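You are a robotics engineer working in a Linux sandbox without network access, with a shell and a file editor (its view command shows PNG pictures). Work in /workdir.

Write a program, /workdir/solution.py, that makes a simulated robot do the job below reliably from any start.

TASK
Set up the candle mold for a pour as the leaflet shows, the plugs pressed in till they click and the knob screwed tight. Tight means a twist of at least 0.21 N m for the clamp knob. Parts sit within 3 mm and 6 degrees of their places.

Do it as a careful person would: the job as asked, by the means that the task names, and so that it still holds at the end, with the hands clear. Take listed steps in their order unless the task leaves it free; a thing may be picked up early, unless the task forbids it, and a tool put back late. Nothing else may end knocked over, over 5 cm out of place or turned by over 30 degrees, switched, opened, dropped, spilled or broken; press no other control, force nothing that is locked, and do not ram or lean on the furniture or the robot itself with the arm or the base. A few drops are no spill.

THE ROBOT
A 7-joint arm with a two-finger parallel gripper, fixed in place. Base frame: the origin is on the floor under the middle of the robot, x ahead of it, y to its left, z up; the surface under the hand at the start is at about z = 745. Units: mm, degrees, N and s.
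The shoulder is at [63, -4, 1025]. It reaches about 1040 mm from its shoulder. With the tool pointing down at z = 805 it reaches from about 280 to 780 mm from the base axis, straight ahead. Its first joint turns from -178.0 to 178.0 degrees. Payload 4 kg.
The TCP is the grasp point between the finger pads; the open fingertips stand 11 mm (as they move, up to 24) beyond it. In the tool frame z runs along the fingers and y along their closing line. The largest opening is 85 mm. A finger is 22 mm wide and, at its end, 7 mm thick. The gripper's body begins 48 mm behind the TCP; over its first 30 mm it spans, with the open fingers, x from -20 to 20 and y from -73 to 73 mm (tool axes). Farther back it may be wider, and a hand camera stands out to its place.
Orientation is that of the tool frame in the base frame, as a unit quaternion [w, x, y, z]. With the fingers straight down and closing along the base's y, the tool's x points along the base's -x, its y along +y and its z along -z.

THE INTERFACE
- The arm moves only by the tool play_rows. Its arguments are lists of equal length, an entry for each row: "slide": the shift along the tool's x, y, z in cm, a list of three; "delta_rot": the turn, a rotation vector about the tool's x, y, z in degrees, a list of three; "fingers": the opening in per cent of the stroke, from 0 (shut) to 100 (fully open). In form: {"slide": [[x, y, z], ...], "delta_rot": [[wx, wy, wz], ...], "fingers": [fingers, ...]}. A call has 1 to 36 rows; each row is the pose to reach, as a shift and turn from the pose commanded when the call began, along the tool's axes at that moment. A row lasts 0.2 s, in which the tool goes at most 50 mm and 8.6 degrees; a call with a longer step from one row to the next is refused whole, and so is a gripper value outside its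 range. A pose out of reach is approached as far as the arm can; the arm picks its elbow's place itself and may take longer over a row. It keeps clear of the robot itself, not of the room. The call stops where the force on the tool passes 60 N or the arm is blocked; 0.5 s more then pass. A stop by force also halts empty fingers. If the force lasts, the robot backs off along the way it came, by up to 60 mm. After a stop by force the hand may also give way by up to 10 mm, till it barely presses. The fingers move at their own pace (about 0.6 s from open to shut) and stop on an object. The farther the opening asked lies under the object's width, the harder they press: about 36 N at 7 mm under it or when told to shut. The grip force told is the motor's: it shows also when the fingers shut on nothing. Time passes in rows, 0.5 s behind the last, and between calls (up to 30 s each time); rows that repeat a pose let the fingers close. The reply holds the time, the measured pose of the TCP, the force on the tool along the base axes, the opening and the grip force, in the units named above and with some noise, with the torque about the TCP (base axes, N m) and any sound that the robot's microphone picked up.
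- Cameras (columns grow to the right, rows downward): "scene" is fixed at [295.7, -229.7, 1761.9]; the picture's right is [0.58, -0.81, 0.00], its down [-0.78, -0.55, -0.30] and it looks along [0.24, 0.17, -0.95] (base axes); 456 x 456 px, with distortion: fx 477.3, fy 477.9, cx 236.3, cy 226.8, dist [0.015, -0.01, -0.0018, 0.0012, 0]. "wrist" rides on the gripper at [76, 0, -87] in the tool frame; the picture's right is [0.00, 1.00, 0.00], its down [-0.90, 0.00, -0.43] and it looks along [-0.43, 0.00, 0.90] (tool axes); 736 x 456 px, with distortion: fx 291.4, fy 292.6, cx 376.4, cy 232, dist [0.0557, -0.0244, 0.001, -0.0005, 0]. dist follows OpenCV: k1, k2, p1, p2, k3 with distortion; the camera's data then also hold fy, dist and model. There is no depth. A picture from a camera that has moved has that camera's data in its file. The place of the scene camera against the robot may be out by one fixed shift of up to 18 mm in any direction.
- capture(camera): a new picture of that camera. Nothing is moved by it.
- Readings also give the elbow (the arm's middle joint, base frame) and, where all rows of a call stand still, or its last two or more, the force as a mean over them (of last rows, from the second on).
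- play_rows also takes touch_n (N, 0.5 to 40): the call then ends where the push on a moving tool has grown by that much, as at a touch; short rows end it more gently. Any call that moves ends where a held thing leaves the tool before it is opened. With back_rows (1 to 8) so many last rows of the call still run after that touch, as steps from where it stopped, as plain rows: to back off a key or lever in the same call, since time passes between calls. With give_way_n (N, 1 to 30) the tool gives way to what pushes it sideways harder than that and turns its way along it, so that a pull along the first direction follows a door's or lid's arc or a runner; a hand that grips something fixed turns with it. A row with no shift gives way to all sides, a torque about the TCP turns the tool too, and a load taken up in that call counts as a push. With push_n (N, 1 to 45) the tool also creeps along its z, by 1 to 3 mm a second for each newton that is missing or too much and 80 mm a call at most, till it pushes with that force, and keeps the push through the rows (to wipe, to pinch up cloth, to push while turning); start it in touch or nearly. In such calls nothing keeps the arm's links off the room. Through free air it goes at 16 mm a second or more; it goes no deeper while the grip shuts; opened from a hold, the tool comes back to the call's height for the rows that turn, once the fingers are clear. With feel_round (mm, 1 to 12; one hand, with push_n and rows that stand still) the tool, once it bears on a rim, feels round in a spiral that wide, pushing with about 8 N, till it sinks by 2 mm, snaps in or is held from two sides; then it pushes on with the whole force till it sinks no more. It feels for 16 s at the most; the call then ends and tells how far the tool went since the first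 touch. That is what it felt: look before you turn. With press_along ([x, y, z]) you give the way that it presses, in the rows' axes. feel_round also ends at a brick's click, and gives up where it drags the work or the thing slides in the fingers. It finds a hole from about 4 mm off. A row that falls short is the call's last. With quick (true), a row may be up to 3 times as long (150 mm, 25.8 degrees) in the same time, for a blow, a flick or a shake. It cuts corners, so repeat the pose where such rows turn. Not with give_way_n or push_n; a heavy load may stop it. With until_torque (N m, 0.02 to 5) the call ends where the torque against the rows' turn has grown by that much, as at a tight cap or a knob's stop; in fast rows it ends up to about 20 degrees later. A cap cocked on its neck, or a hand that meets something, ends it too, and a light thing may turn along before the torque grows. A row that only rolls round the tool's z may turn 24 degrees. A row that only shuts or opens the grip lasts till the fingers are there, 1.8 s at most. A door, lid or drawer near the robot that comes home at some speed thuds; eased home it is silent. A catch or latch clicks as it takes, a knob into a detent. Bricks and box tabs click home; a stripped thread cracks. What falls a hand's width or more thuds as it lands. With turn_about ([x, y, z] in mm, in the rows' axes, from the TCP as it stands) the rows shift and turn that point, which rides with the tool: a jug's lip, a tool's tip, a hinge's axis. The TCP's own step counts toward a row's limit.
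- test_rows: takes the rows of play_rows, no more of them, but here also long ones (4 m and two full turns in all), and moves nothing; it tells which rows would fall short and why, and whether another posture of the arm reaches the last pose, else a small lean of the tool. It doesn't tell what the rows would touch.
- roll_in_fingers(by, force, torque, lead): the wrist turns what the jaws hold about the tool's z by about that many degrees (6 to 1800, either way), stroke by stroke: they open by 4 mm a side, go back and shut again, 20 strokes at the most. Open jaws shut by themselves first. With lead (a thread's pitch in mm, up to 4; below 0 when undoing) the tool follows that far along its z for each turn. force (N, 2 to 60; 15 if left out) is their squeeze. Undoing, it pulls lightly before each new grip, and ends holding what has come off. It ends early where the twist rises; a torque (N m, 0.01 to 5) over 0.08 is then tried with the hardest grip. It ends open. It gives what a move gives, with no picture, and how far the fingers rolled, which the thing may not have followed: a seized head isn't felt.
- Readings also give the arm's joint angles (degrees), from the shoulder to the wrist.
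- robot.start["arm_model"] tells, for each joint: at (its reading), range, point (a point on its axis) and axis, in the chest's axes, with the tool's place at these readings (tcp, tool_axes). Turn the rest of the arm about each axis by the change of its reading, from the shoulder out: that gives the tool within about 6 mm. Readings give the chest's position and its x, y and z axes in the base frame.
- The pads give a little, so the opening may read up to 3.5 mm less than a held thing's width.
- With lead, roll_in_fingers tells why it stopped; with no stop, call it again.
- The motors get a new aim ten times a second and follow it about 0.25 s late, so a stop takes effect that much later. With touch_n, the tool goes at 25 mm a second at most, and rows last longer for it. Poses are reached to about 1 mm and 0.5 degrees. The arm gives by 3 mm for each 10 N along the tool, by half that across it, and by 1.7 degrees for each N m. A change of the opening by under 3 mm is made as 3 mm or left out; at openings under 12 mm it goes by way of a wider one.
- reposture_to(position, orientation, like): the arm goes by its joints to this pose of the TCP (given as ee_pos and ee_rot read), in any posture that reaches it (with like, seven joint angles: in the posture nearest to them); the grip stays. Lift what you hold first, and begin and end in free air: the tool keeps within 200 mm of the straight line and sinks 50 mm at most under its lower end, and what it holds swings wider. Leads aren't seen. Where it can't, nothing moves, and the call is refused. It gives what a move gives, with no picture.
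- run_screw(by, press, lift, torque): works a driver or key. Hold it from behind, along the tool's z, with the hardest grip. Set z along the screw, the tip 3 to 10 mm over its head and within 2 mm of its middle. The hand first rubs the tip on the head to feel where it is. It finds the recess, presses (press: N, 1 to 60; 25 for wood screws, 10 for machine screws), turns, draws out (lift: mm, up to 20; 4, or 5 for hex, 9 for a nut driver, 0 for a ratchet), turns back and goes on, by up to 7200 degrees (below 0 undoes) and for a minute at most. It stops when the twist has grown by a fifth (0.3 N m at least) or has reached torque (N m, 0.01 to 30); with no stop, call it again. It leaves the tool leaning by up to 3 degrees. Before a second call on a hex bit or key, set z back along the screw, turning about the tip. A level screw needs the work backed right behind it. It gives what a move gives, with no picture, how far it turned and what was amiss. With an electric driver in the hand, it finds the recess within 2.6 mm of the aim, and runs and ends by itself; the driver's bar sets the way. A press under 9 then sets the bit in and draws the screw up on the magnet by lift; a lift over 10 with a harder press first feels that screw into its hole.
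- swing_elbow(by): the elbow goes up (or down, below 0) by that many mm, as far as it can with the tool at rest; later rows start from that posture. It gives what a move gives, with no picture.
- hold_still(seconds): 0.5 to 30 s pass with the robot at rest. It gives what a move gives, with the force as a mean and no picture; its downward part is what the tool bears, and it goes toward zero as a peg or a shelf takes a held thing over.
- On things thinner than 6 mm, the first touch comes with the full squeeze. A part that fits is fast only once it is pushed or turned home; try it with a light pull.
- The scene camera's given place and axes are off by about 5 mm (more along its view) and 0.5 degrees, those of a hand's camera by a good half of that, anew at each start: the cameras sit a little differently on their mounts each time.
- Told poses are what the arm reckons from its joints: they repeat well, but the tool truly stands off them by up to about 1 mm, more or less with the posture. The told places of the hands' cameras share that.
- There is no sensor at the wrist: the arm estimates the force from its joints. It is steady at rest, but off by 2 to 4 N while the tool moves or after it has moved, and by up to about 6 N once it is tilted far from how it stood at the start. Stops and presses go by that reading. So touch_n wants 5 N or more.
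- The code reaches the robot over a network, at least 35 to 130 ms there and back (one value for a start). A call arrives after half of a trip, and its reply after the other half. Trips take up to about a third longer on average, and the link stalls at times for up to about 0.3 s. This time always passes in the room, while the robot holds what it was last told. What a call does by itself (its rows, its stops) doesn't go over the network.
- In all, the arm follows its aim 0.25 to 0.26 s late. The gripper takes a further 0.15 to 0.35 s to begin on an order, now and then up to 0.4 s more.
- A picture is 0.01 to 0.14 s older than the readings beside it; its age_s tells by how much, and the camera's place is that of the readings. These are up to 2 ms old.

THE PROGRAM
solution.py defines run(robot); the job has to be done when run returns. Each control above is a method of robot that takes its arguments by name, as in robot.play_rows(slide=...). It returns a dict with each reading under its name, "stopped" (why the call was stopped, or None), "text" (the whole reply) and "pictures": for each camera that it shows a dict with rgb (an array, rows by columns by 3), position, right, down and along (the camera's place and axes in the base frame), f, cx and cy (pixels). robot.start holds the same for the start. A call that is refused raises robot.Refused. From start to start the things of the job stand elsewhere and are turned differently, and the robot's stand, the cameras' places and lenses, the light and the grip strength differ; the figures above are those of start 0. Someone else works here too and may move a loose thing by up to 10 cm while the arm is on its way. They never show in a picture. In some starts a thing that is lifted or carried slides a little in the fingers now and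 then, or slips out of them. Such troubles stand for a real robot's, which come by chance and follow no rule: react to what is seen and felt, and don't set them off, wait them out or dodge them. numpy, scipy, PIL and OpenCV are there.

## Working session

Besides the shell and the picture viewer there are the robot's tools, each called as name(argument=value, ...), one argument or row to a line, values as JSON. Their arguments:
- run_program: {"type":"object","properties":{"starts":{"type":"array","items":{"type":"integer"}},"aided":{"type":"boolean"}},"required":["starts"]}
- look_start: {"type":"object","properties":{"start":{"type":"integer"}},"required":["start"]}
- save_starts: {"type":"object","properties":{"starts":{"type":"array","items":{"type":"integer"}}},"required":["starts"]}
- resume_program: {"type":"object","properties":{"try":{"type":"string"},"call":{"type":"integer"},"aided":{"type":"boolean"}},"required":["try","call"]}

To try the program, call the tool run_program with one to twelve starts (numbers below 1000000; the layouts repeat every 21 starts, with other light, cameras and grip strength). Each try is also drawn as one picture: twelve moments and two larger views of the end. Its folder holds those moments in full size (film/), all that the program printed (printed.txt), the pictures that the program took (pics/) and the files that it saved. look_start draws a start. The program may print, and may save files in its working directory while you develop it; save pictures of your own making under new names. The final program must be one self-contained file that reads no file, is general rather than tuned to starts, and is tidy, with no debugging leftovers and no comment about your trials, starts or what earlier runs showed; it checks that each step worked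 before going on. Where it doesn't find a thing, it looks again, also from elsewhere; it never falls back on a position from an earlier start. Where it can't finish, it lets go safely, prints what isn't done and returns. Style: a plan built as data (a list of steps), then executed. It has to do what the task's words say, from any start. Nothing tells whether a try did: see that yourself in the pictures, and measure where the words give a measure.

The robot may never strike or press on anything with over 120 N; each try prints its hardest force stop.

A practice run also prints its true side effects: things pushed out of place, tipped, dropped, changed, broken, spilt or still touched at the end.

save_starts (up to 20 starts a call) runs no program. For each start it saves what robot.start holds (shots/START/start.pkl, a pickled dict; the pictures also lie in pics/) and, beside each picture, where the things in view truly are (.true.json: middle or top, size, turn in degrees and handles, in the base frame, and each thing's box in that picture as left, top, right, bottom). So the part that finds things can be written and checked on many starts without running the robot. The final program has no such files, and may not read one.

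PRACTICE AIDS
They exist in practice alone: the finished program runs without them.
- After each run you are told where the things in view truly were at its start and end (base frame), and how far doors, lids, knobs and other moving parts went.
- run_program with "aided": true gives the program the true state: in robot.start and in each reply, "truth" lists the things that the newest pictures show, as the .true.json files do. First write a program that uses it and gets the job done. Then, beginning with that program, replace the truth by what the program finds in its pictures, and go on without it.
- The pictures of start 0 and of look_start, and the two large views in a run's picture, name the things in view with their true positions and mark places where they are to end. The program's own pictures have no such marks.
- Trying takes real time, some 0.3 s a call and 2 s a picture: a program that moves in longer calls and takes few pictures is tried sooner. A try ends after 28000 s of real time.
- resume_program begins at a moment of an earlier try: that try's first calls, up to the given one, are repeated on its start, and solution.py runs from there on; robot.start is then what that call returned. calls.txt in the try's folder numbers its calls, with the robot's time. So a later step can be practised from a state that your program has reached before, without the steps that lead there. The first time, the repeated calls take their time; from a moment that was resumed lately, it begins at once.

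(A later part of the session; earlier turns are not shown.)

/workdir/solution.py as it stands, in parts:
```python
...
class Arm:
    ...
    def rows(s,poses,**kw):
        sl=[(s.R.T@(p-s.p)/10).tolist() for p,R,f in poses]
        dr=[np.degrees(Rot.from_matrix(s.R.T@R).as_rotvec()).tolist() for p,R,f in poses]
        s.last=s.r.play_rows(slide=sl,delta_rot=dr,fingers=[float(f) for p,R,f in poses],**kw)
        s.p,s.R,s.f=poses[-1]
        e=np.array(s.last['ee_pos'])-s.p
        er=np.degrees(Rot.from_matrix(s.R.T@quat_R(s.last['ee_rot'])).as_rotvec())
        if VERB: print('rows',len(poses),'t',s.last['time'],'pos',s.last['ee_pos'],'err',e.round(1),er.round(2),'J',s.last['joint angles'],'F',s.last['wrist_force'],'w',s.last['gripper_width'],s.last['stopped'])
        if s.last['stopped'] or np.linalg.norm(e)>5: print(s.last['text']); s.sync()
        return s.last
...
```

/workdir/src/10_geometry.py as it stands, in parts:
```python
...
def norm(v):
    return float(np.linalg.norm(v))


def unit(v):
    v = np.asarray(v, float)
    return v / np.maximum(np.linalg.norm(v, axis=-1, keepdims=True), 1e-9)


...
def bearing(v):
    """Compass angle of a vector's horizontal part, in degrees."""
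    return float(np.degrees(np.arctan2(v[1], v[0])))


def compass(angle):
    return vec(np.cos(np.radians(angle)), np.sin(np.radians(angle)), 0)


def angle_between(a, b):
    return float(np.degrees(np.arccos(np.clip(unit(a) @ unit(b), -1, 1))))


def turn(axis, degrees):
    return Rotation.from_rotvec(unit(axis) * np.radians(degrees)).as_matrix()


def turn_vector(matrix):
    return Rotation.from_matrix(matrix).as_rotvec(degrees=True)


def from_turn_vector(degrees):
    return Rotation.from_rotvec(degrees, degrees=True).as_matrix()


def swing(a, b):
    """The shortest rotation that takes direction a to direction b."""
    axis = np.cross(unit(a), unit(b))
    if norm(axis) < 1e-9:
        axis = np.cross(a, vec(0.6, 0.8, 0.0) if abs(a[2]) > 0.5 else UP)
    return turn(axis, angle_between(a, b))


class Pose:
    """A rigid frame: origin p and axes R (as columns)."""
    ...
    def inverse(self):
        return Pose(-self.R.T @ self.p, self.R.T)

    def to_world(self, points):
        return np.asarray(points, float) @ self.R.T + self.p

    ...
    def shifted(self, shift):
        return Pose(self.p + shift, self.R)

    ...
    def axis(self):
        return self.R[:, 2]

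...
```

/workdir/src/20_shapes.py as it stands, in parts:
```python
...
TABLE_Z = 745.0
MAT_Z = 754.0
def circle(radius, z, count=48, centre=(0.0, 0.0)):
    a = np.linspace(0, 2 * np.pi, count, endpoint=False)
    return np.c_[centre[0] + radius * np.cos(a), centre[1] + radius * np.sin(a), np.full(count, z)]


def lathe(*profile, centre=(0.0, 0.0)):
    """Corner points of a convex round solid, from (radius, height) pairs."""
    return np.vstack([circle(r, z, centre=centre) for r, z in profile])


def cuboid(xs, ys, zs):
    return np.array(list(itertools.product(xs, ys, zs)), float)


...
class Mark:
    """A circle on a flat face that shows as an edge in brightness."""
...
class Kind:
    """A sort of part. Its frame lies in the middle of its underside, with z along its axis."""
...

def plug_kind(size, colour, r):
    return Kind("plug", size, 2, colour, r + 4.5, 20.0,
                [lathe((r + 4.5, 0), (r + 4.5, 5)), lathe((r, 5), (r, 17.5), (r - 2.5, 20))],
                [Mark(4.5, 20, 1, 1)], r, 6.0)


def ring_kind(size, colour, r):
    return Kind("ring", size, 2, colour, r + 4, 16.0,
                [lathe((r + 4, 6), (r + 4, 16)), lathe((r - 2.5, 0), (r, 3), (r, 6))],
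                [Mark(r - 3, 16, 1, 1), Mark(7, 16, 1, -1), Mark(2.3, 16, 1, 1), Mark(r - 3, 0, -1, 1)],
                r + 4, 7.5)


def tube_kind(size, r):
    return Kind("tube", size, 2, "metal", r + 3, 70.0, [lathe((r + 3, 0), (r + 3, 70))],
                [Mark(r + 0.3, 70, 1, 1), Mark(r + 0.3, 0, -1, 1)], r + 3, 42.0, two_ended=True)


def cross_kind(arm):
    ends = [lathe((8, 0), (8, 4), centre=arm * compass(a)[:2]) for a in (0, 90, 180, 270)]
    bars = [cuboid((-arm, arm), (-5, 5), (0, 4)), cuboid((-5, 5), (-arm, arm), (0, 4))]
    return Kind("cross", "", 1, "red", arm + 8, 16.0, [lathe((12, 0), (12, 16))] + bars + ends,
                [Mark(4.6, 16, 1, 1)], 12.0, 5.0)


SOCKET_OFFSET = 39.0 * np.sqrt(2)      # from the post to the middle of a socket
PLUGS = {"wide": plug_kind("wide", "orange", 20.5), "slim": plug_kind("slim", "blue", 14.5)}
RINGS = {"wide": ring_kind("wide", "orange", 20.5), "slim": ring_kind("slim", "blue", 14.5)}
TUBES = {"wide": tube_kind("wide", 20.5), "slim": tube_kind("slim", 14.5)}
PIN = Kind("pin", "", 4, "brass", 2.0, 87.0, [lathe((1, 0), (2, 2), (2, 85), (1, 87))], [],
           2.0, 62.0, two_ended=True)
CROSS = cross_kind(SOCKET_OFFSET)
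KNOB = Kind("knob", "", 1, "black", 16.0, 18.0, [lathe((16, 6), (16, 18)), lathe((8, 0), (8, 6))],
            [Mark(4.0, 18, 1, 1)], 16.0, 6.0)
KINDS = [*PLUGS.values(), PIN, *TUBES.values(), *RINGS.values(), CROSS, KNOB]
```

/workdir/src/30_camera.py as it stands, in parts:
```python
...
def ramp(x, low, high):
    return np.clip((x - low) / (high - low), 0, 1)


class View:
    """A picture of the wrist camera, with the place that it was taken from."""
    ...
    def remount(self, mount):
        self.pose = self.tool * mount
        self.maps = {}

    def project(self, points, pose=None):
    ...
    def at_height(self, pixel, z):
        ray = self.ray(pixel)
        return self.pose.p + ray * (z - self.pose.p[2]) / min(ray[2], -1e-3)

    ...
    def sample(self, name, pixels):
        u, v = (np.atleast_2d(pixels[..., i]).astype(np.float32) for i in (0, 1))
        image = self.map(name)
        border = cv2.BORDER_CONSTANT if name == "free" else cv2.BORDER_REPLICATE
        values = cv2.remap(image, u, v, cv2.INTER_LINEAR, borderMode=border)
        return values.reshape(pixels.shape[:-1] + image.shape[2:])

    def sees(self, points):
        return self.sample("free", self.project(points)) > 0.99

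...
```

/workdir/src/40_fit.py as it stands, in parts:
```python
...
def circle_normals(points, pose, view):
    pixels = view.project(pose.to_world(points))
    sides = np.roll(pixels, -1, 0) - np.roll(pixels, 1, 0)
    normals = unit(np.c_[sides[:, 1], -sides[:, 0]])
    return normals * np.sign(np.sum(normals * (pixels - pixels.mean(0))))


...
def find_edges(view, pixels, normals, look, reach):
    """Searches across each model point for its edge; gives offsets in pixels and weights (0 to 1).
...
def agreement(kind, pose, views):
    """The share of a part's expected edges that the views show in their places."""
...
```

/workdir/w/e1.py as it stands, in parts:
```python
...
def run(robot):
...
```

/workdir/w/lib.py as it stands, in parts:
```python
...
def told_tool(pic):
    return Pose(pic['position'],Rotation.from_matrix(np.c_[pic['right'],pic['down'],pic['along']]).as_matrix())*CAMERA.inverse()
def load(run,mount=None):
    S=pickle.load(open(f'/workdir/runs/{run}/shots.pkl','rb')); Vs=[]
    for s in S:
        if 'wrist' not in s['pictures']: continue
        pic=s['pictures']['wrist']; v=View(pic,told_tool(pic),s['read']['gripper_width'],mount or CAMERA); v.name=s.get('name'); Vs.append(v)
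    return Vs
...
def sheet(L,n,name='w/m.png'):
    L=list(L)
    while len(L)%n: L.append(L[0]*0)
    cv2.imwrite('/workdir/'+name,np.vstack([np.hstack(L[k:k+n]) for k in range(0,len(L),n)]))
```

View /workdir/w/m.png

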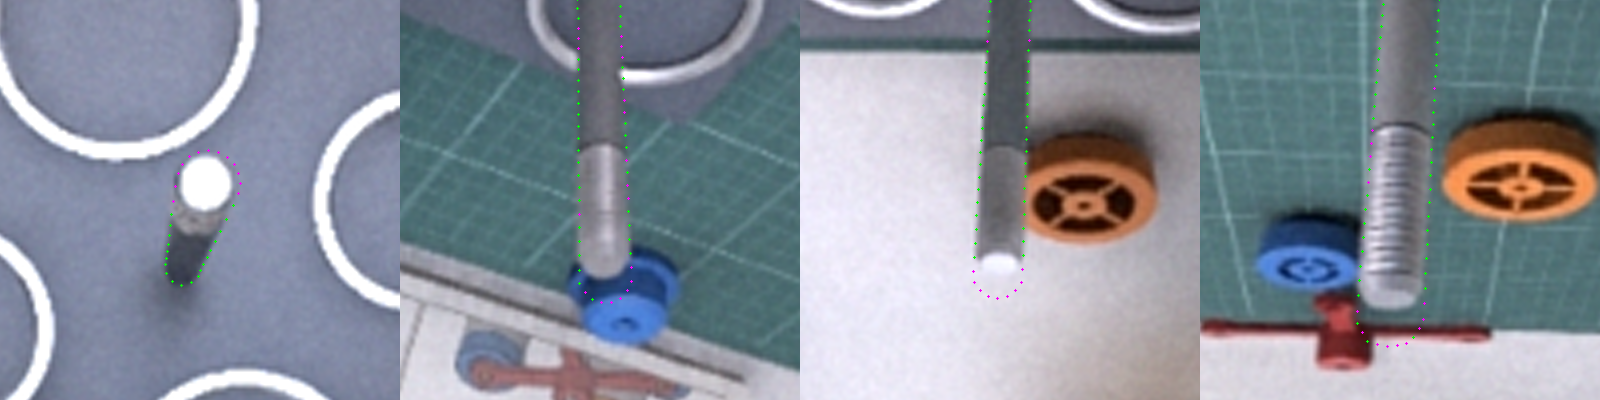

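```bash
cd /workdir && python3 - <<'E'
s=open('src/20_shapes.py').read()
a=s.index('def plug_kind'); 
s=s[:a]+'''def plug_kind(size, colour, r):
    return Kind("plug", size, 2, colour, r + 4.5, 20.0,
                [lathe((r + 4.5, 0), (r + 4.5, 6)), lathe((r, 6), (r, 18), (r - 2.6, 20))],
                [Mark(4.7, 20, 1, 1)], r, 7.0)


def ring_kind(size, colour, r):
    return Kind("ring", size, 2, colour, r + 4, 16.0,
                [lathe((r + 4, 5.3), (r + 4, 16)), lathe((r - 2, 0), (r, 2.5), (r, 5.3))],
                [Mark(r - 3.05, 16, 1, 1), Mark(7.5, 16, 1, -1), Mark(2.1, 16, 1, 1),
                 Mark(r - 3.05, 0, -1, 1)], r + 4, 7.0)


def tube_kind(size, r):
    marks = [Mark(radius, z, facing, outward) for z, facing in ((70, 1), (0, -1))
             for radius, outward in ((r + 0.7, 1), (r + 3.1, -1))]
    return Kind("tube", size, 2, "metal", r + 3.1, 70.0, [lathe((r + 3.1, 0), (r + 3.1, 70))],
                marks, r + 3.1, 42.0, two_ended=True)


def cross_kind(arm):
    ends = [lathe((8.8, 0), (8.8, 4.5), centre=arm * compass(a)[:2]) for a in (0, 90, 180, 270)]
    bars = [cuboid((-arm, arm), (-4.7, 4.7), (0, 4.5)), cuboid((-4.7, 4.7), (-arm, arm), (0, 4.5))]
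    return Kind("cross", "", 1, "red", arm + 8.8, 16.0, [lathe((11.8, 0), (11.8, 16))] + bars + ends,
                [Mark(4.5, 16, 1, 1)], 11.8, 5.5)


# The mold base. Its frame lies on the plate, at the post; the wide sockets are on its x axis.
SOCKET_OFFSET = 55.2
SOCKETS = [("wide", vec(SOCKET_OFFSET, 0, 0)), ("wide", vec(-SOCKET_OFFSET, 0, 0)),
           ("slim", vec(0, SOCKET_OFFSET, 0)), ("slim", vec(0, -SOCKET_OFFSET, 0))]
SOCKET_RADIUS = {"wide": 28.4, "slim": 22.3}
SOCKET_HEIGHT = 3.0
PLATE_Z = MAT_Z + 12
PLATE_HALF = 77.0
POST_HEIGHT = 116.5

PLUGS = {"wide": plug_kind("wide", "orange", 20.7), "slim": plug_kind("slim", "blue", 14.7)}
RINGS = {"wide": ring_kind("wide", "orange", 20.7), "slim": ring_kind("slim", "blue", 14.7)}
TUBES = {"wide": tube_kind("wide", 20.7), "slim": tube_kind("slim", 14.7)}
PIN = Kind("pin", "", 4, "brass", 2.0, 87.0, [lathe((1, 0), (2, 2), (2, 85), (1, 87))], [],
           2.0, 62.0, two_ended=True)
CROSS = cross_kind(SOCKET_OFFSET)
KNOB = Kind("knob", "", 1, "black", 16.3, 18.0, [lathe((16.3, 6), (16.3, 18)), lathe((8, 0), (8, 6))],
            [Mark(4.3, 18, 1, 1)], 16.3, 6.0)
KINDS = [*PLUGS.values(), *RINGS.values(), CROSS, *TUBES.values(), PIN, KNOB]
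'''
open('src/20_shapes.py','w').write(s)
E
cat > src/50_find.py <<'E'


# ---------------------------------------------------------------- finding things

class Chart:
    """A grid over a piece of the table, onto which views are laid as if seen from above."""

    def __init__(self, low, high, cell=2.0):
        self.cell = cell
        self.grid = np.stack(np.meshgrid(np.arange(low[0], high[0], cell),
                                         np.arange(low[1], high[1], cell), indexing="ij"), -1)

    def layer(self, view, name, z):
        """A map of the view as it would lie at height z, and where that is in sight."""
        pixels = view.project(np.dstack([self.grid, np.full(self.grid.shape[:2], z)]))
        return view.sample(name, pixels), view.sample("free", pixels)

    def stencil(self, points, half):
        """A kernel that takes the mean over these horizontal offsets."""
        n = int(half / self.cell) + 2
        kernel = np.zeros((2 * n + 1, 2 * n + 1), np.float32)
        np.add.at(kernel, tuple(np.round(points[:, :2] / self.cell).astype(int).T + n), 1 / len(points))
        return cv2.GaussianBlur(kernel, (0, 0), 0.5)

    def peaks(self, score, count, apart):
        """The places of the highest local maxima, best first, and their indices in the grid."""
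        top = ndimage.maximum_filter(score, size=2 * int(apart / self.cell) + 1)
        cells = np.argwhere((score == top) & (score > 0.02))
        cells = cells[np.argsort(-score[tuple(cells.T)])[:count]]
        return [(self.grid[tuple(cell)], tuple(cell)) for cell in cells]

    def contains(self, point):
        return bool(np.all(point[:2] >= self.grid[0, 0]) and np.all(point[:2] <= self.grid[-1, -1]))


def spread(image, kernel):
    return cv2.filter2D(image.astype(np.float32), -1, kernel, borderType=cv2.BORDER_CONSTANT)


def bright_circles(chart, views, radius, z):
    """For each place, how well the views show a bright circle round it at height z."""
    kernel = chart.stencil(circle(radius, 0, 360), radius)
    total, seen = 0.0, 0.3
    for view in views:
        light, free = chart.layer(view, "light", z)
        around = cv2.GaussianBlur(light, (0, 0), 4.0 / chart.cell)
        total = total + spread(np.clip((light - around) / (around + 25) / 0.15, -1, 1) * free, kernel)
        seen = seen + spread(free, kernel)
    return total / seen


def socket_rims(base):
    return [base.to_world(circle(SOCKET_RADIUS[size], SOCKET_HEIGHT, 72, spot[:2])) for size, spot in SOCKETS]


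def find_base(chart, views):
    """The mold base, from the pattern of its four sockets; None if it is not seen."""
    rims = {size: np.maximum(bright_circles(chart, views, radius, PLATE_Z + SOCKET_HEIGHT), 0)
            for size, radius in SOCKET_RADIUS.items()}
    rims = {size: cv2.GaussianBlur(rim, (0, 0), 1.0) for size, rim in rims.items()}
    best, base = 0.1, None
    for yaw in np.arange(-90, 90, 3.0):
        score = np.prod([ndimage.shift(rims[size], -(turn(UP, yaw) @ spot)[:2] / chart.cell, order=1)
                         for size, spot in SOCKETS], 0) ** 0.25
        if score.max() > best:
            spot = chart.grid[np.unravel_index(score.argmax(), score.shape)]
            best, base = score.max(), Pose(np.r_[spot, PLATE_Z], turn(UP, yaw))
    return base


def calibrate(base, views):
    """Fits the camera's mount and the base's place to the socket rims in all views together.

    Gives the mount, the base, and the median miss in pixels.
    """
    def unpack(x):
        return (CAMERA * Pose(x[:3], from_turn_vector(x[3:6])),
                Pose(base.p + x[6:9], turn(UP, x[9]) @ base.R))

    def misses(x):
        mount, place = unpack(x)
        points = np.vstack(socket_rims(place))
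        return np.concatenate([np.sum((view.project(points[used], view.tool * mount) - pixels) * normals, 1)
                               for view, used, pixels, normals in seen])

    x = np.zeros(10)
    stiffness = vec(0.5, 0.5, 0.5, 4, 4, 4, 0, 0, 10, 0)
    for reach in (12, 9, 6, 3, 2):
        mount, place = unpack(x)
        rims, seen = socket_rims(place), []
        for view in views:
            view.remount(mount)
            pixels = view.project(np.vstack(rims))
            normals = np.vstack([circle_normals(rim, Pose(np.zeros(3)), view) for rim in rims])
            offsets, weights = find_edges(view, pixels, normals, "ridge", reach)
            used = (weights > 0.9) & (view.sample("free", pixels) > 0.99)
            seen.append((view, used, (pixels + normals * offsets[:, None])[used], normals[used]))
        scale = reach / 4
        x = least_squares(lambda x: np.r_[scale * np.arcsinh(misses(x) / scale), stiffness * x], x).x
    mount, place = unpack(x)
    for view in views:
        view.remount(mount)
    return mount, place, float(np.median(abs(misses(x))))


def posed(kind, middle, axis, spin=0.0):
    R = swing(UP, axis) @ turn(UP, spin)
    return Pose(middle - R[:, 2] * kind.height / 2, R)


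def lowest(kind, pose):
    return float(pose.to_world(np.vstack(kind.solids))[:, 2].min())


def blobs(view, colour):
    """The patches of a colour in a view, as (middle pixel, area in pixels)."""
    mask = ((view.map(colour) > 0.5) & (view.map("free") > 0)).astype(np.uint8)
    contours, _ = cv2.findContours(cv2.morphologyEx(mask, cv2.MORPH_CLOSE, np.ones((3, 3), np.uint8)),
                                   cv2.RETR_EXTERNAL, cv2.CHAIN_APPROX_NONE)
    moments = [cv2.moments(contour) for contour in contours]
    return [(vec(m["m10"], m["m01"]) / m["m00"], m["m00"]) for m in moments if m["m00"] > 60]


def colour_spots(kind, chart, views):
    """Places of patches that have this kind's colour and about its size, the most often seen first."""
    area = 2800.0 if kind is CROSS else np.pi * kind.radius ** 2
    spots = []
    for view in views:
        for pixel, size in blobs(view, kind.colour):
            spot = view.at_height(pixel, MAT_Z + 7)
            if chart.contains(spot) and 0.4 < size / view.scale(spot) ** 2 / area < 2.2:
                spots.append(spot)
    groups = []
    while spots:
        points = np.array(spots)
        near = np.linalg.norm(points[:, None] - points[None], axis=2) < 16
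        group = near[near.sum(1).argmax()]
        groups.append(np.median(points[group], 0))
        spots = list(points[~group])
    return groups


def attitudes(kind):
    """Ways in which a part may lie, as (axis, spin): the usual one first, then all others."""
    spins = (0, 22, 45, 67) if kind is CROSS else (0,)
    tilts = (20, 160) if kind is CROSS else (35, 90, 145)
    others = [turn(compass(a), tilt) @ UP for tilt in tilts for a in range(0, 360, 60)] + [-UP]
    return [(UP, spin) for spin in spins], [(axis, spin) for axis in others for spin in spins[::2]]


def standing_tubes(kind, chart, views):
    for z in (MAT_Z, TABLE_Z):
        score = bright_circles(chart, views, kind.radius - 1.2, z + kind.height)
        for spot, _ in chart.peaks(score, 5, 20):
            yield Pose(np.r_[spot, z])


def lying_rods(kind, chart, views, level):
    """Poses in which a tube or pin would lie on a surface at that level, from its long edges."""
    z, half = level + kind.radius, kind.height / 2
    layers = []
    for view in views:
        image, free = chart.layer(view, "light" if kind.colour == "metal" else kind.colour, z)
        if kind.colour == "metal":
            image, free = np.log(image + 25), cv2.erode(free, np.ones((3, 3), np.uint8))
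        layers.append((image, np.gradient(image), free, 1 - chart.layer(view, "green", z)[0]))
    best, directions = np.zeros(chart.grid.shape[:2]), np.zeros(chart.grid.shape[:2])
    for direction in range(0, 180, 6):
        along, across = compass(direction), compass(direction + 90)

        def strip(aside, low=-half, high=half):
            return chart.stencil(np.linspace(low, high, 90)[:, None] * along + aside * across, 1.8 * half)

        def mean(images):
            return sum(image * layer[2] for image, layer in zip(images, layers)) / (sum(l[2] for l in layers) + 0.3)

        if kind.colour == "metal":
            edges = mean([ramp(abs(gx * across[0] + gy * across[1]) - abs(gx * along[0] + gy * along[1]), 0.005, 0.06)
                          for _, (gx, gy), _, _ in layers])
            sides = [spread(edges, strip(s) - 0.25 * (strip(s, half + 5, half + 20) + strip(s, -half - 20, -half - 5)))
                     for s in (-kind.radius, kind.radius)]
            score = np.sqrt(np.prod(np.maximum(sides, 0), 0)) * spread(mean([l[3] for l in layers]), strip(0))
        else:
            score = spread(mean([l[0] for l in layers]), strip(0) - (strip(-7) + strip(7)) / 2)
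        directions[score > best] = direction
        best = np.maximum(best, score)
    for spot, cell in chart.peaks(best, 5, 20):
        yield posed(kind, np.r_[spot, z], compass(directions[cell]))


def standing_pins(chart, views):
    total, seen = 0.0, 3.0
    for view in views:
        for z in np.arange(MAT_Z + 20, MAT_Z + PIN.height, 6):
            brass, free = chart.layer(view, "brass", z)
            total, seen = total + brass * free, seen + free
    score = cv2.GaussianBlur(total / seen, (0, 0), 0.7)
    for spot, _ in chart.peaks(score, 8, 14):
        yield Pose(np.r_[spot, MAT_Z])


@dataclass(eq=False)
class Part:
    kind: Kind
    pose: Pose
    score: float = 1.0

    @property
    def middle(self):
        return self.kind.middle(self.pose)

    def overlaps(self, other):
        """Whether the two cannot both be there."""
        room = sum(min(part.kind.radius, 25.0, part.kind.height / 2 + 8) for part in (self, other))
        return norm(self.middle - other.middle) < max(0.7 * room, 10.0)


def nearest_views(point, views, count=4):
    usable = [view for view in views if view.sees(point)]
    return sorted(usable, key=lambda view: norm(view.pose.p - point))[:count]


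def refined(kind, guesses, views):
    """The part that fits the views best, starting from each of the guessed poses."""
    parts = [Part(kind, guesses[0], 0.0)]
    views = nearest_views(parts[0].middle, views)
    if len(views) < 2:
        return parts[0]
    for guess in guesses:
        pose = fit(kind, guess, views, np.eye(6)[:3], (8,))
        pose = fit(kind, pose, views, np.eye(6 if kind is CROSS else 6), (8, 5, 4, 3, 2, 1.5))
        if kind.two_ended and pose.axis[2] < 0:
            pose = posed(kind, kind.middle(pose), -pose.axis)
        if lowest(kind, pose) > TABLE_Z - 4:
            parts.append(Part(kind, pose, agreement(kind, pose, views)))
    return max(parts, key=lambda part: part.score)
E
cat > w/a.py <<'E'
exec(open('w/lib.py').read())
chart=Chart((280,-520),(900,780))
for run in('005_start2','005_start10'):
    Vs=load(run); t=time.time(); b=find_base(chart,Vs); print(b.p,b.yaw,time.time()-t)
    m,b,e=calibrate(b,Vs); print((CAMERA.inverse()*m).p,turn_vector((CAMERA.inverse()*m).R),b.p,b.yaw,e,time.time()-t)
    for k in KINDS:
        t=time.time()
        if k.family=='tube': G=[[g] for g in list(standing_tubes(k,chart,Vs))+list(lying_rods(k,chart,Vs,749))]
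        elif k is PIN: G=[[g] for g in list(standing_pins(chart,Vs))+list(lying_rods(k,chart,Vs,752))]
        else: G=[[posed(k,s,a,sp) for a,sp in attitudes(k)[0]] for s in colour_spots(k,chart,Vs)]
        P=[refined(k,g,Vs) for g in G]
        print(k.name,round(time.time()-t,1),' '.join(f'{i}:{p.middle.round().astype(int).tolist()}t{p.pose.tilt:.0f}={p.score:.2f}' for i,p in sorted(enumerate(P),key=lambda p:-p[1].score)[:6]))
E
python3 w/a.py
```

```text
[628. 190. 766.] 45.00000000000001 2.324021577835083
[ 0.75 -3.46 -3.3 ] [0.09 0.01 0.38] [632.57 189.45 765.99] 45.05207294231351 0.4494274070617318 2.8874258995056152
wide plug 0.4 3:[668, 395, 763]t3=0.79 2:[562, 512, 763]t3=0.78 0:[482, 129, 759]t5=0.65 1:[767, 111, 767]t6=0.58
slim plug 0.4 2:[762, 226, 763]t1=0.78 1:[597, 353, 764]t2=0.73 3:[431, 38, 759]t8=0.72 0:[614, 54, 770]t7=0.49
wide ring 0.4 0:[482, 128, 752]t2=0.90 1:[766, 111, 761]t2=0.83 3:[668, 396, 756]t5=0.40 2:[562, 511, 756]t10=0.31
slim ring 0.4 3:[432, 37, 752]t5=0.92 0:[614, 55, 761]t3=0.81 2:[762, 226, 756]t12=0.40 1:[596, 354, 756]t15=0.39
cross 1.4 0:[606, -146, 761]t1=0.83 1:[582, -129, 758]t4=0.09
wide tube 4.2 0:[741, 406, 788]t1=0.87 11:[838, 313, 773]t88=0.35 14:[837, 35, 775]t88=0.33 13:[588, 164, 772]t85=0.28 10:[480, 338, 778]t88=0.27 12:[678, 213, 770]t90=0.24
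slim tube 4.2 0:[720, -7, 788]t0=0.82 11:[479, 343, 767]t88=0.35 4:[760, 109, 792]t3=0.31 1:[761, 154, 788]t4=0.29 2:[893, 47, 790]t2=0.29 12:[834, 291, 764]t88=0.26
pin 2.5 0:[763, 55, 796]t2=0.65 1:[763, -23, 795]t2=0.50 2:[763, 16, 796]t1=0.49 3:[764, -62, 795]t1=0.36 4:[766, -32, 756]t90=0.31 5:[768, -98, 754]t89=0.19
knob 1.3 5:[813, -122, 761]t7=0.82 8:[670, 149, 763]t11=0.25 0:[864, 171, 760]t2=0.23 18:[765, -38, 758]t10=0.19 4:[765, 49, 761]t18=0.17 20:[731, 422, 762]t7=0.17Traceback (most recent call last):
  File "/workdir/w/a.py", line 4, in <module>
    Vs=load(run); t=time.time(); b=find_base(chart,Vs); print(b.p,b.yaw,time.time()-t)
                                                              ^^^
AttributeError: 'NoneType' object has no attribute 'p'
```

```bash
cd /workdir && cat > w/a.py <<'E'
exec(open('w/lib.py').read())
chart=Chart((280,-520),(900,780))
L=[]
Vs=load('005_start10')
for r in(28.4,22.3):
    s=bright_circles(chart,Vs,r,769); print(s.max()); L.append(cv2.cvtColor(np.clip(s*400,0,255).astype(np.uint8),cv2.COLOR_GRAY2BGR))
for run in('005_start10','005_start2'):
    Vs=load(run); ls=[chart.layer(v,'rgb',769 if run[-1]=='0' else 763) for v in Vs]
    L.append((sum(a*f[...,None] for a,f in ls)/(sum(f for a,f in ls)+1e-3)[...,None]).astype(np.uint8)[:,:,::-1])
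print([(g.p,g.axis) for g in lying_rods(TUBES['slim'],chart,Vs,749)])
sheet(L,2)
E
python3 w/a.py
```

```text
0.19677788
0.33616567
[(array([441. , 344. , 766.8]), array([1., 0., 0.])), (array([824.34, 151.19, 766.8 ]), array([0.1 , 0.99, 0.  ])), (array([831.66, 259.19, 766.8 ]), array([-0.1 ,  0.99, -0.  ])), (array([844. , 287. , 766.8]), array([0., 1., 0.])), (array([833.28, -14.24, 766.8 ]), array([-0.21,  0.98, -0.  ]))]
```

View /workdir/w/m.png

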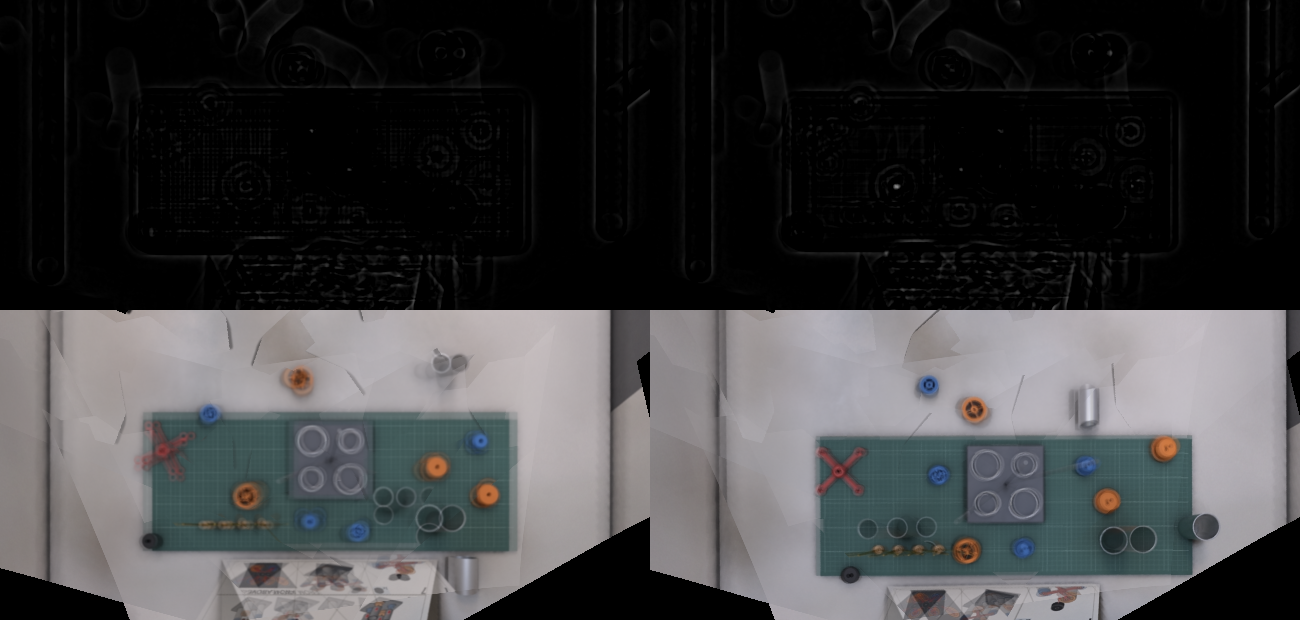

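```bash
cd /workdir && python3 - <<'E'
s=open('src/50_find.py').read()
a=s.index('def find_base'); b=s.index('def calibrate')
s=s[:a]+'''def find_base(chart, views):
    """The mold base, from the pattern of its four sockets; None if no view shows it."""
    best, base = 0.15, None
    for view in views:
        rims = {size: cv2.dilate(np.maximum(bright_circles(chart, [view], radius, PLATE_Z + SOCKET_HEIGHT), 0),
                                 np.ones((3, 3), np.uint8)) for size, radius in SOCKET_RADIUS.items()}
        for yaw in np.arange(-90, 90, 3.0):
            steps = [np.round((turn(UP, yaw) @ spot)[:2] / chart.cell).astype(int) for _, spot in SOCKETS]
            score = np.prod([np.roll(rims[size], -step, (0, 1)) for (size, _), step in zip(SOCKETS, steps)], 0)
            if score.max() ** 0.25 > best:
                spot = chart.grid[np.unravel_index(score.argmax(), score.shape)]
                best, base = score.max() ** 0.25, Pose(np.r_[spot, PLATE_Z], turn(UP, yaw))
    return base


'''+s[b:]
open('src/50_find.py','w').write(s)
E
cat > src/60_arm.py <<'E'


# ---------------------------------------------------------------- the arm

FULL_OPENING = 85.0
ROWS_PER_CALL = 36


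def tool_axes(heading, pointing=-UP):
    """Axes of the tool with its camera on the side of heading and its fingers along pointing."""
    return swing(-UP, pointing) @ turn(UP, heading) @ np.diag([1.0, -1.0, -1.0])


def leaning(towards, lean):
    """The direction that points down, but by lean degrees towards a compass angle."""
    return compass(towards) * np.sin(np.radians(lean)) - UP * np.cos(np.radians(lean))


class Arm:
    """Moves the tool to poses in the base frame and keeps the newest readings."""

    def __init__(self, robot):
        self.robot = robot
        model = robot.start["arm_model"]
        joints = np.array(model["point"], float) + robot.start["chest position"]
        self.shoulder = np.r_[joints[0, :2], joints[1, 2]]
        self.upper_arm, self.forearm = norm(joints[3] - joints[1]), norm(joints[5] - joints[3])
        self.hand = norm(np.subtract(model["tcp"], model["point"][5]))
        self.mount = CAMERA
        self.camera_offsets = []
        self.opening = FULL_OPENING
        self.read(robot.start)
        self.aim = self.pose

    def read(self, reply):
        w, x, y, z = reply["ee_rot"]
        self.reply = reply
        self.pose = Pose(reply["ee_pos"], Rotation.from_quat([x, y, z, w]).as_matrix())
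        self.width = float(reply["gripper_width"])
        self.force = np.array(reply["wrist_force"], float)
        return reply

    # -- reach

    def wrist_frame(self, position, pointing):
        """With the elbow up: the first six joint angles, and the tool's x for a last joint at zero."""
        to_wrist = position - self.hand * pointing - self.shoulder
        far, a, b = norm(to_wrist), self.upper_arm, self.forearm
        bend = np.degrees(np.arccos(np.clip((far ** 2 - a * a - b * b) / (2 * a * b), -1, 1)))
        lift = np.degrees(np.arccos(np.clip((far ** 2 + a * a - b * b) / (2 * a * far), -1, 1)))
        azimuth, slope = bearing(to_wrist), angle_between(to_wrist, UP) - lift
        forearm = leaning(azimuth, 180 - slope - bend)
        side = compass(azimuth + 90)
        twist = np.degrees(np.arctan2(pointing @ side, pointing @ np.cross(side, forearm)))
        angles = [-azimuth, slope, 0.0, bend, twist, angle_between(forearm, pointing)]
        return angles, unit(forearm - (forearm @ pointing) * pointing)

    def posture(self, pose):
        angles, x = self.wrist_frame(pose.p, pose.axis)
        return angles + [float(np.degrees(np.arctan2(pose.R[:, 1] @ x, pose.R[:, 0] @ x)))]

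    def reaches(self, pose):
        _, _, _, elbow, twist, wrist, roll = self.posture(pose)
        return 19 < elbow < 138 and abs(twist) < 125 and 14 < wrist < 110 and abs(roll) < 152

    def azimuth(self, point):
        return bearing(point - self.shoulder)

    # -- paths

    def line(self, start, goal, step):
        """Poses on the straight way, at most step mm apart."""
        spin = turn_vector(start.R.T @ goal.R)
        count = int(max(np.ceil(norm(goal.p - start.p) / step), np.ceil(norm(spin) / min(step / 4 + 1, 8)), 1))
        return [Pose(start.p + (goal.p - start.p) * s, start.R @ from_turn_vector(spin * s))
                for s in np.arange(1, count + 1) / count]

    def sweep(self, start, goal, step):
        """Like line, but eased, and rolling the way that keeps the last joint within its range."""
        rolls = self.posture(start)[6], self.posture(goal)[6]
        tipping = turn_vector(swing(start.axis, goal.axis))
        fine = []
        for s in np.linspace(0, 1, 41):
            position, z = start.p + (goal.p - start.p) * s, from_turn_vector(tipping * s) @ start.axis
            x = turn(z, -(rolls[0] + (rolls[1] - rolls[0]) * s)) @ self.wrist_frame(position, z)[1]
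            fine.append(Pose(position, np.c_[x, np.cross(z, x), z]))
        effort = np.cumsum([0] + [max(norm(b.p - a.p) / step, norm(turn_vector(a.R.T @ b.R)) / 7.5, 1e-6)
                                  for a, b in zip(fine, fine[1:])])
        count = int(np.ceil(effort[-1])) + 1
        pace = np.cumsum([0.5] + [1.0] * (count - 2) + [0.5]) if count > 1 else np.ones(1)
        poses = []
        for place in np.interp(pace / pace[-1] * effort[-1], effort, np.arange(41)):
            a, b = fine[min(int(place), 39)], fine[min(int(place), 39) + 1]
            s = place - min(int(place), 39)
            poses.append(Pose(a.p + (b.p - a.p) * s, a.R @ from_turn_vector(turn_vector(a.R.T @ b.R) * s)))
        return poses

    # -- moves

    def play(self, poses, **options):
        """Runs through the poses. Gives why the arm stopped early, or None."""
        for first in range(0, len(poses), ROWS_PER_CALL):
            rows = [self.aim.inverse() * pose for pose in poses[first:first + ROWS_PER_CALL]]
            reply = self.read(self.robot.play_rows(
                slide=[(row.p / 10).tolist() for row in rows],
                delta_rot=[turn_vector(row.R).tolist() for row in rows],
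                fingers=[100 * self.opening / FULL_OPENING] * len(rows), **options))
            self.aim = self.aim * rows[-1]
            off = self.aim.inverse() * self.pose
            if reply["stopped"] or norm(off.p) > 2.5:
                self.aim = Pose(self.pose.p, self.aim.R)
            if norm(turn_vector(off.R)) > 1.5:
                self.aim = Pose(self.aim.p, self.pose.R)
            if reply["stopped"]:
                return reply["stopped"]
        return None

    def move(self, goal, step=25.0, **options):
        return self.play(self.line(self.aim, goal, step), **options)

    def settle(self, goal):
        """Takes out what the arm misses of a pose in free air. Gives the pose to command for it."""
        for _ in range(3):
            shift, rotation = goal.p - self.pose.p, goal.R @ self.pose.R.T
            if norm(shift[:2]) < 0.35 and abs(shift[2]) < 1.0 and norm(turn_vector(rotation)) < 0.4:
                break
            corrected = Pose(self.aim.p + shift, rotation @ self.aim.R)
            if self.play(self.line(self.aim, corrected, 12.0) + [corrected]):
                break
        return self.aim

    def grip(self, opening):
        self.opening = float(np.clip(opening, 0, FULL_OPENING))
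        return self.play([self.aim] * 4)

    def reposture(self, goal):
        x, y, z, w = Rotation.from_matrix(goal.R).as_quat()
        self.read(self.robot.reposture_to(position=goal.p.tolist(), orientation=[w, x, y, z],
                                          like=[float(angle) for angle in self.posture(goal)]))
        self.aim = self.pose

    def look(self):
        picture = self.robot.capture(camera="wrist")["pictures"]["wrist"]
        axes = Rotation.from_matrix(np.c_[picture["right"], picture["down"], picture["along"]]).as_matrix()
        tool = Pose(picture["position"], axes) * CAMERA.inverse()
        self.camera_offsets.append(self.pose.p - tool.p)
        return View(picture, tool.shifted(np.median(self.camera_offsets, 0)), self.width, self.mount)
E
cat > w/dev.py <<'E'


# ================= development recorder (not part of the final program)
import pickle as _pk, time as _tm, traceback as _tb, builtins as _bi
_LOG = open('log.txt', 'w'); _VIEWS = []
def log(*a): _bi.print(*a, file=_LOG, flush=True)
np.set_printoptions(suppress=True, precision=2, linewidth=200)
class _Rec:
    def __init__(s, r): s._r = r; s.start = r.start; s.Refused = r.Refused; s.n = 0
    def __getattr__(s, name):
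        f = getattr(s._r, name)
        def g(**kw):
            r = f(**kw); s.n += 1
            opt = {k: v for k, v in kw.items() if k not in ('slide', 'delta_rot', 'fingers', 'position', 'orientation', 'like', 'camera')}
            if 'ee_pos' in r:
                std = ('time', 'ee_', 'wrist_force', 'moment', 'grip', 'joint', 'elbow', 'chest')
                extra = [l[:230] for l in r['text'].split('\n') if not l.startswith(std)]
                log(f"  #{s.n} {name} {len(kw.get('slide', []))} {opt or ''} t={r['time']} p={r['ee_pos']} F={r['wrist_force']} M={r['moment']} w={r['gripper_width']} g={r['grip_force']} J={[round(j) for j in r['joint angles']]}", ' | '.join(extra))
            else: log(f"  #{s.n} {name} view {len(_VIEWS)}" if name == 'capture' else f"  #{s.n} {name} {r['text'][:200]}")
            if name == 'capture': s.pic = r
            return r
        return g
_look = Arm.look
def _rec_look(self):
    v = _look(self); pic = self.robot.pic
    _VIEWS.append(dict(pic=pic['pictures']['wrist'], tool=(v.tool.p, v.tool.R), opening=v.opening, mount=(self.mount.p, self.mount.R), truth=pic.get('truth'), call=self.robot.n)); return v
Arm.look = _rec_look
_run = run
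def run(robot):
    t0 = _tm.process_time()
    try: _run(_Rec(robot))
    except Exception: log(_tb.format_exc()); raise
    finally:
        log('cpu', round(_tm.process_time() - t0)); _pk.dump(_VIEWS, open('views.pkl', 'wb'))
E
cat >> w/lib.py <<'E'
def views(run,mount='last'):
    D=pickle.load(open(glob.glob(f'/workdir/runs/{run}*/views.pkl')[0] if not run[-1].isdigit() or '_' not in run else f'/workdir/runs/{run}/views.pkl','rb')); out=[]
    for d in D:
        v=View(d['pic'],Pose(*d['tool']),d['opening'],Pose(*D[-1]['mount']) if mount=='last' else mount); v.truth=d['truth']; v.call=d['call']; out.append(v)
    return out
def truth(i):
    T={}
    for c in('scene','wrist'):
        for t in json.load(open(f'/workdir/shots/{i%21}/pics/000_{c}.true.json'))['things']: T[(t['name'],tuple(t['centre']))]=t
    return list(T.values())
E
cat > w/e1.py <<'E'
def run(robot):
    arm=Arm(robot)
    d=vec(-np.sin(np.radians(12)),0,np.cos(np.radians(12)))
    V=[]
    for x,y in ((510,-200),(510,100),(510,400),(750,400),(750,100),(750,-200)):
        T=vec(x,y,750); az=arm.azimuth(T)
        for lean in range(12,60,2):
            R=tool_axes(az,leaning(az,lean)); g=Pose(T-380*R@d-R@CAMERA.p,R)
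            if arm.reaches(g): break
        if not V: arm.reposture(g)
        else: arm.play(arm.sweep(arm.aim,g,40)+[g])
        V.append(arm.look()); log(np.round(arm.posture(g)))
    base=find_base(Chart((280,-520),(900,780)),V); log(base.p,base.yaw)
    az=arm.azimuth(base.p); C=[]
    for h,lean in ((-140,0),(-85,22),(-30,-12),(30,22),(85,-12),(140,15)):
        R=tool_axes(az+h,leaning(az+h,lean)); g=Pose(base.p-R[:,2]*175,R)
        arm.play(arm.sweep(arm.aim,g,40)+[g]); C.append(arm.look()); log(np.round(arm.posture(g)),arm.reaches(g))
    arm.mount,base,e=calibrate(base,C); m=CAMERA.inverse()*arm.mount
    log(m.p,turn_vector(m.R),base.p,base.yaw,e,np.median(arm.camera_offsets,0))
    arm.look()
E
cat > w/b.sh <<'E'
#!/bin/bash
cd /workdir; cat src/*.py "$@" w/dev.py > solution.py
E
chmod +x w/b.sh; w/b.sh w/e1.py
```

```text
(no output)
```

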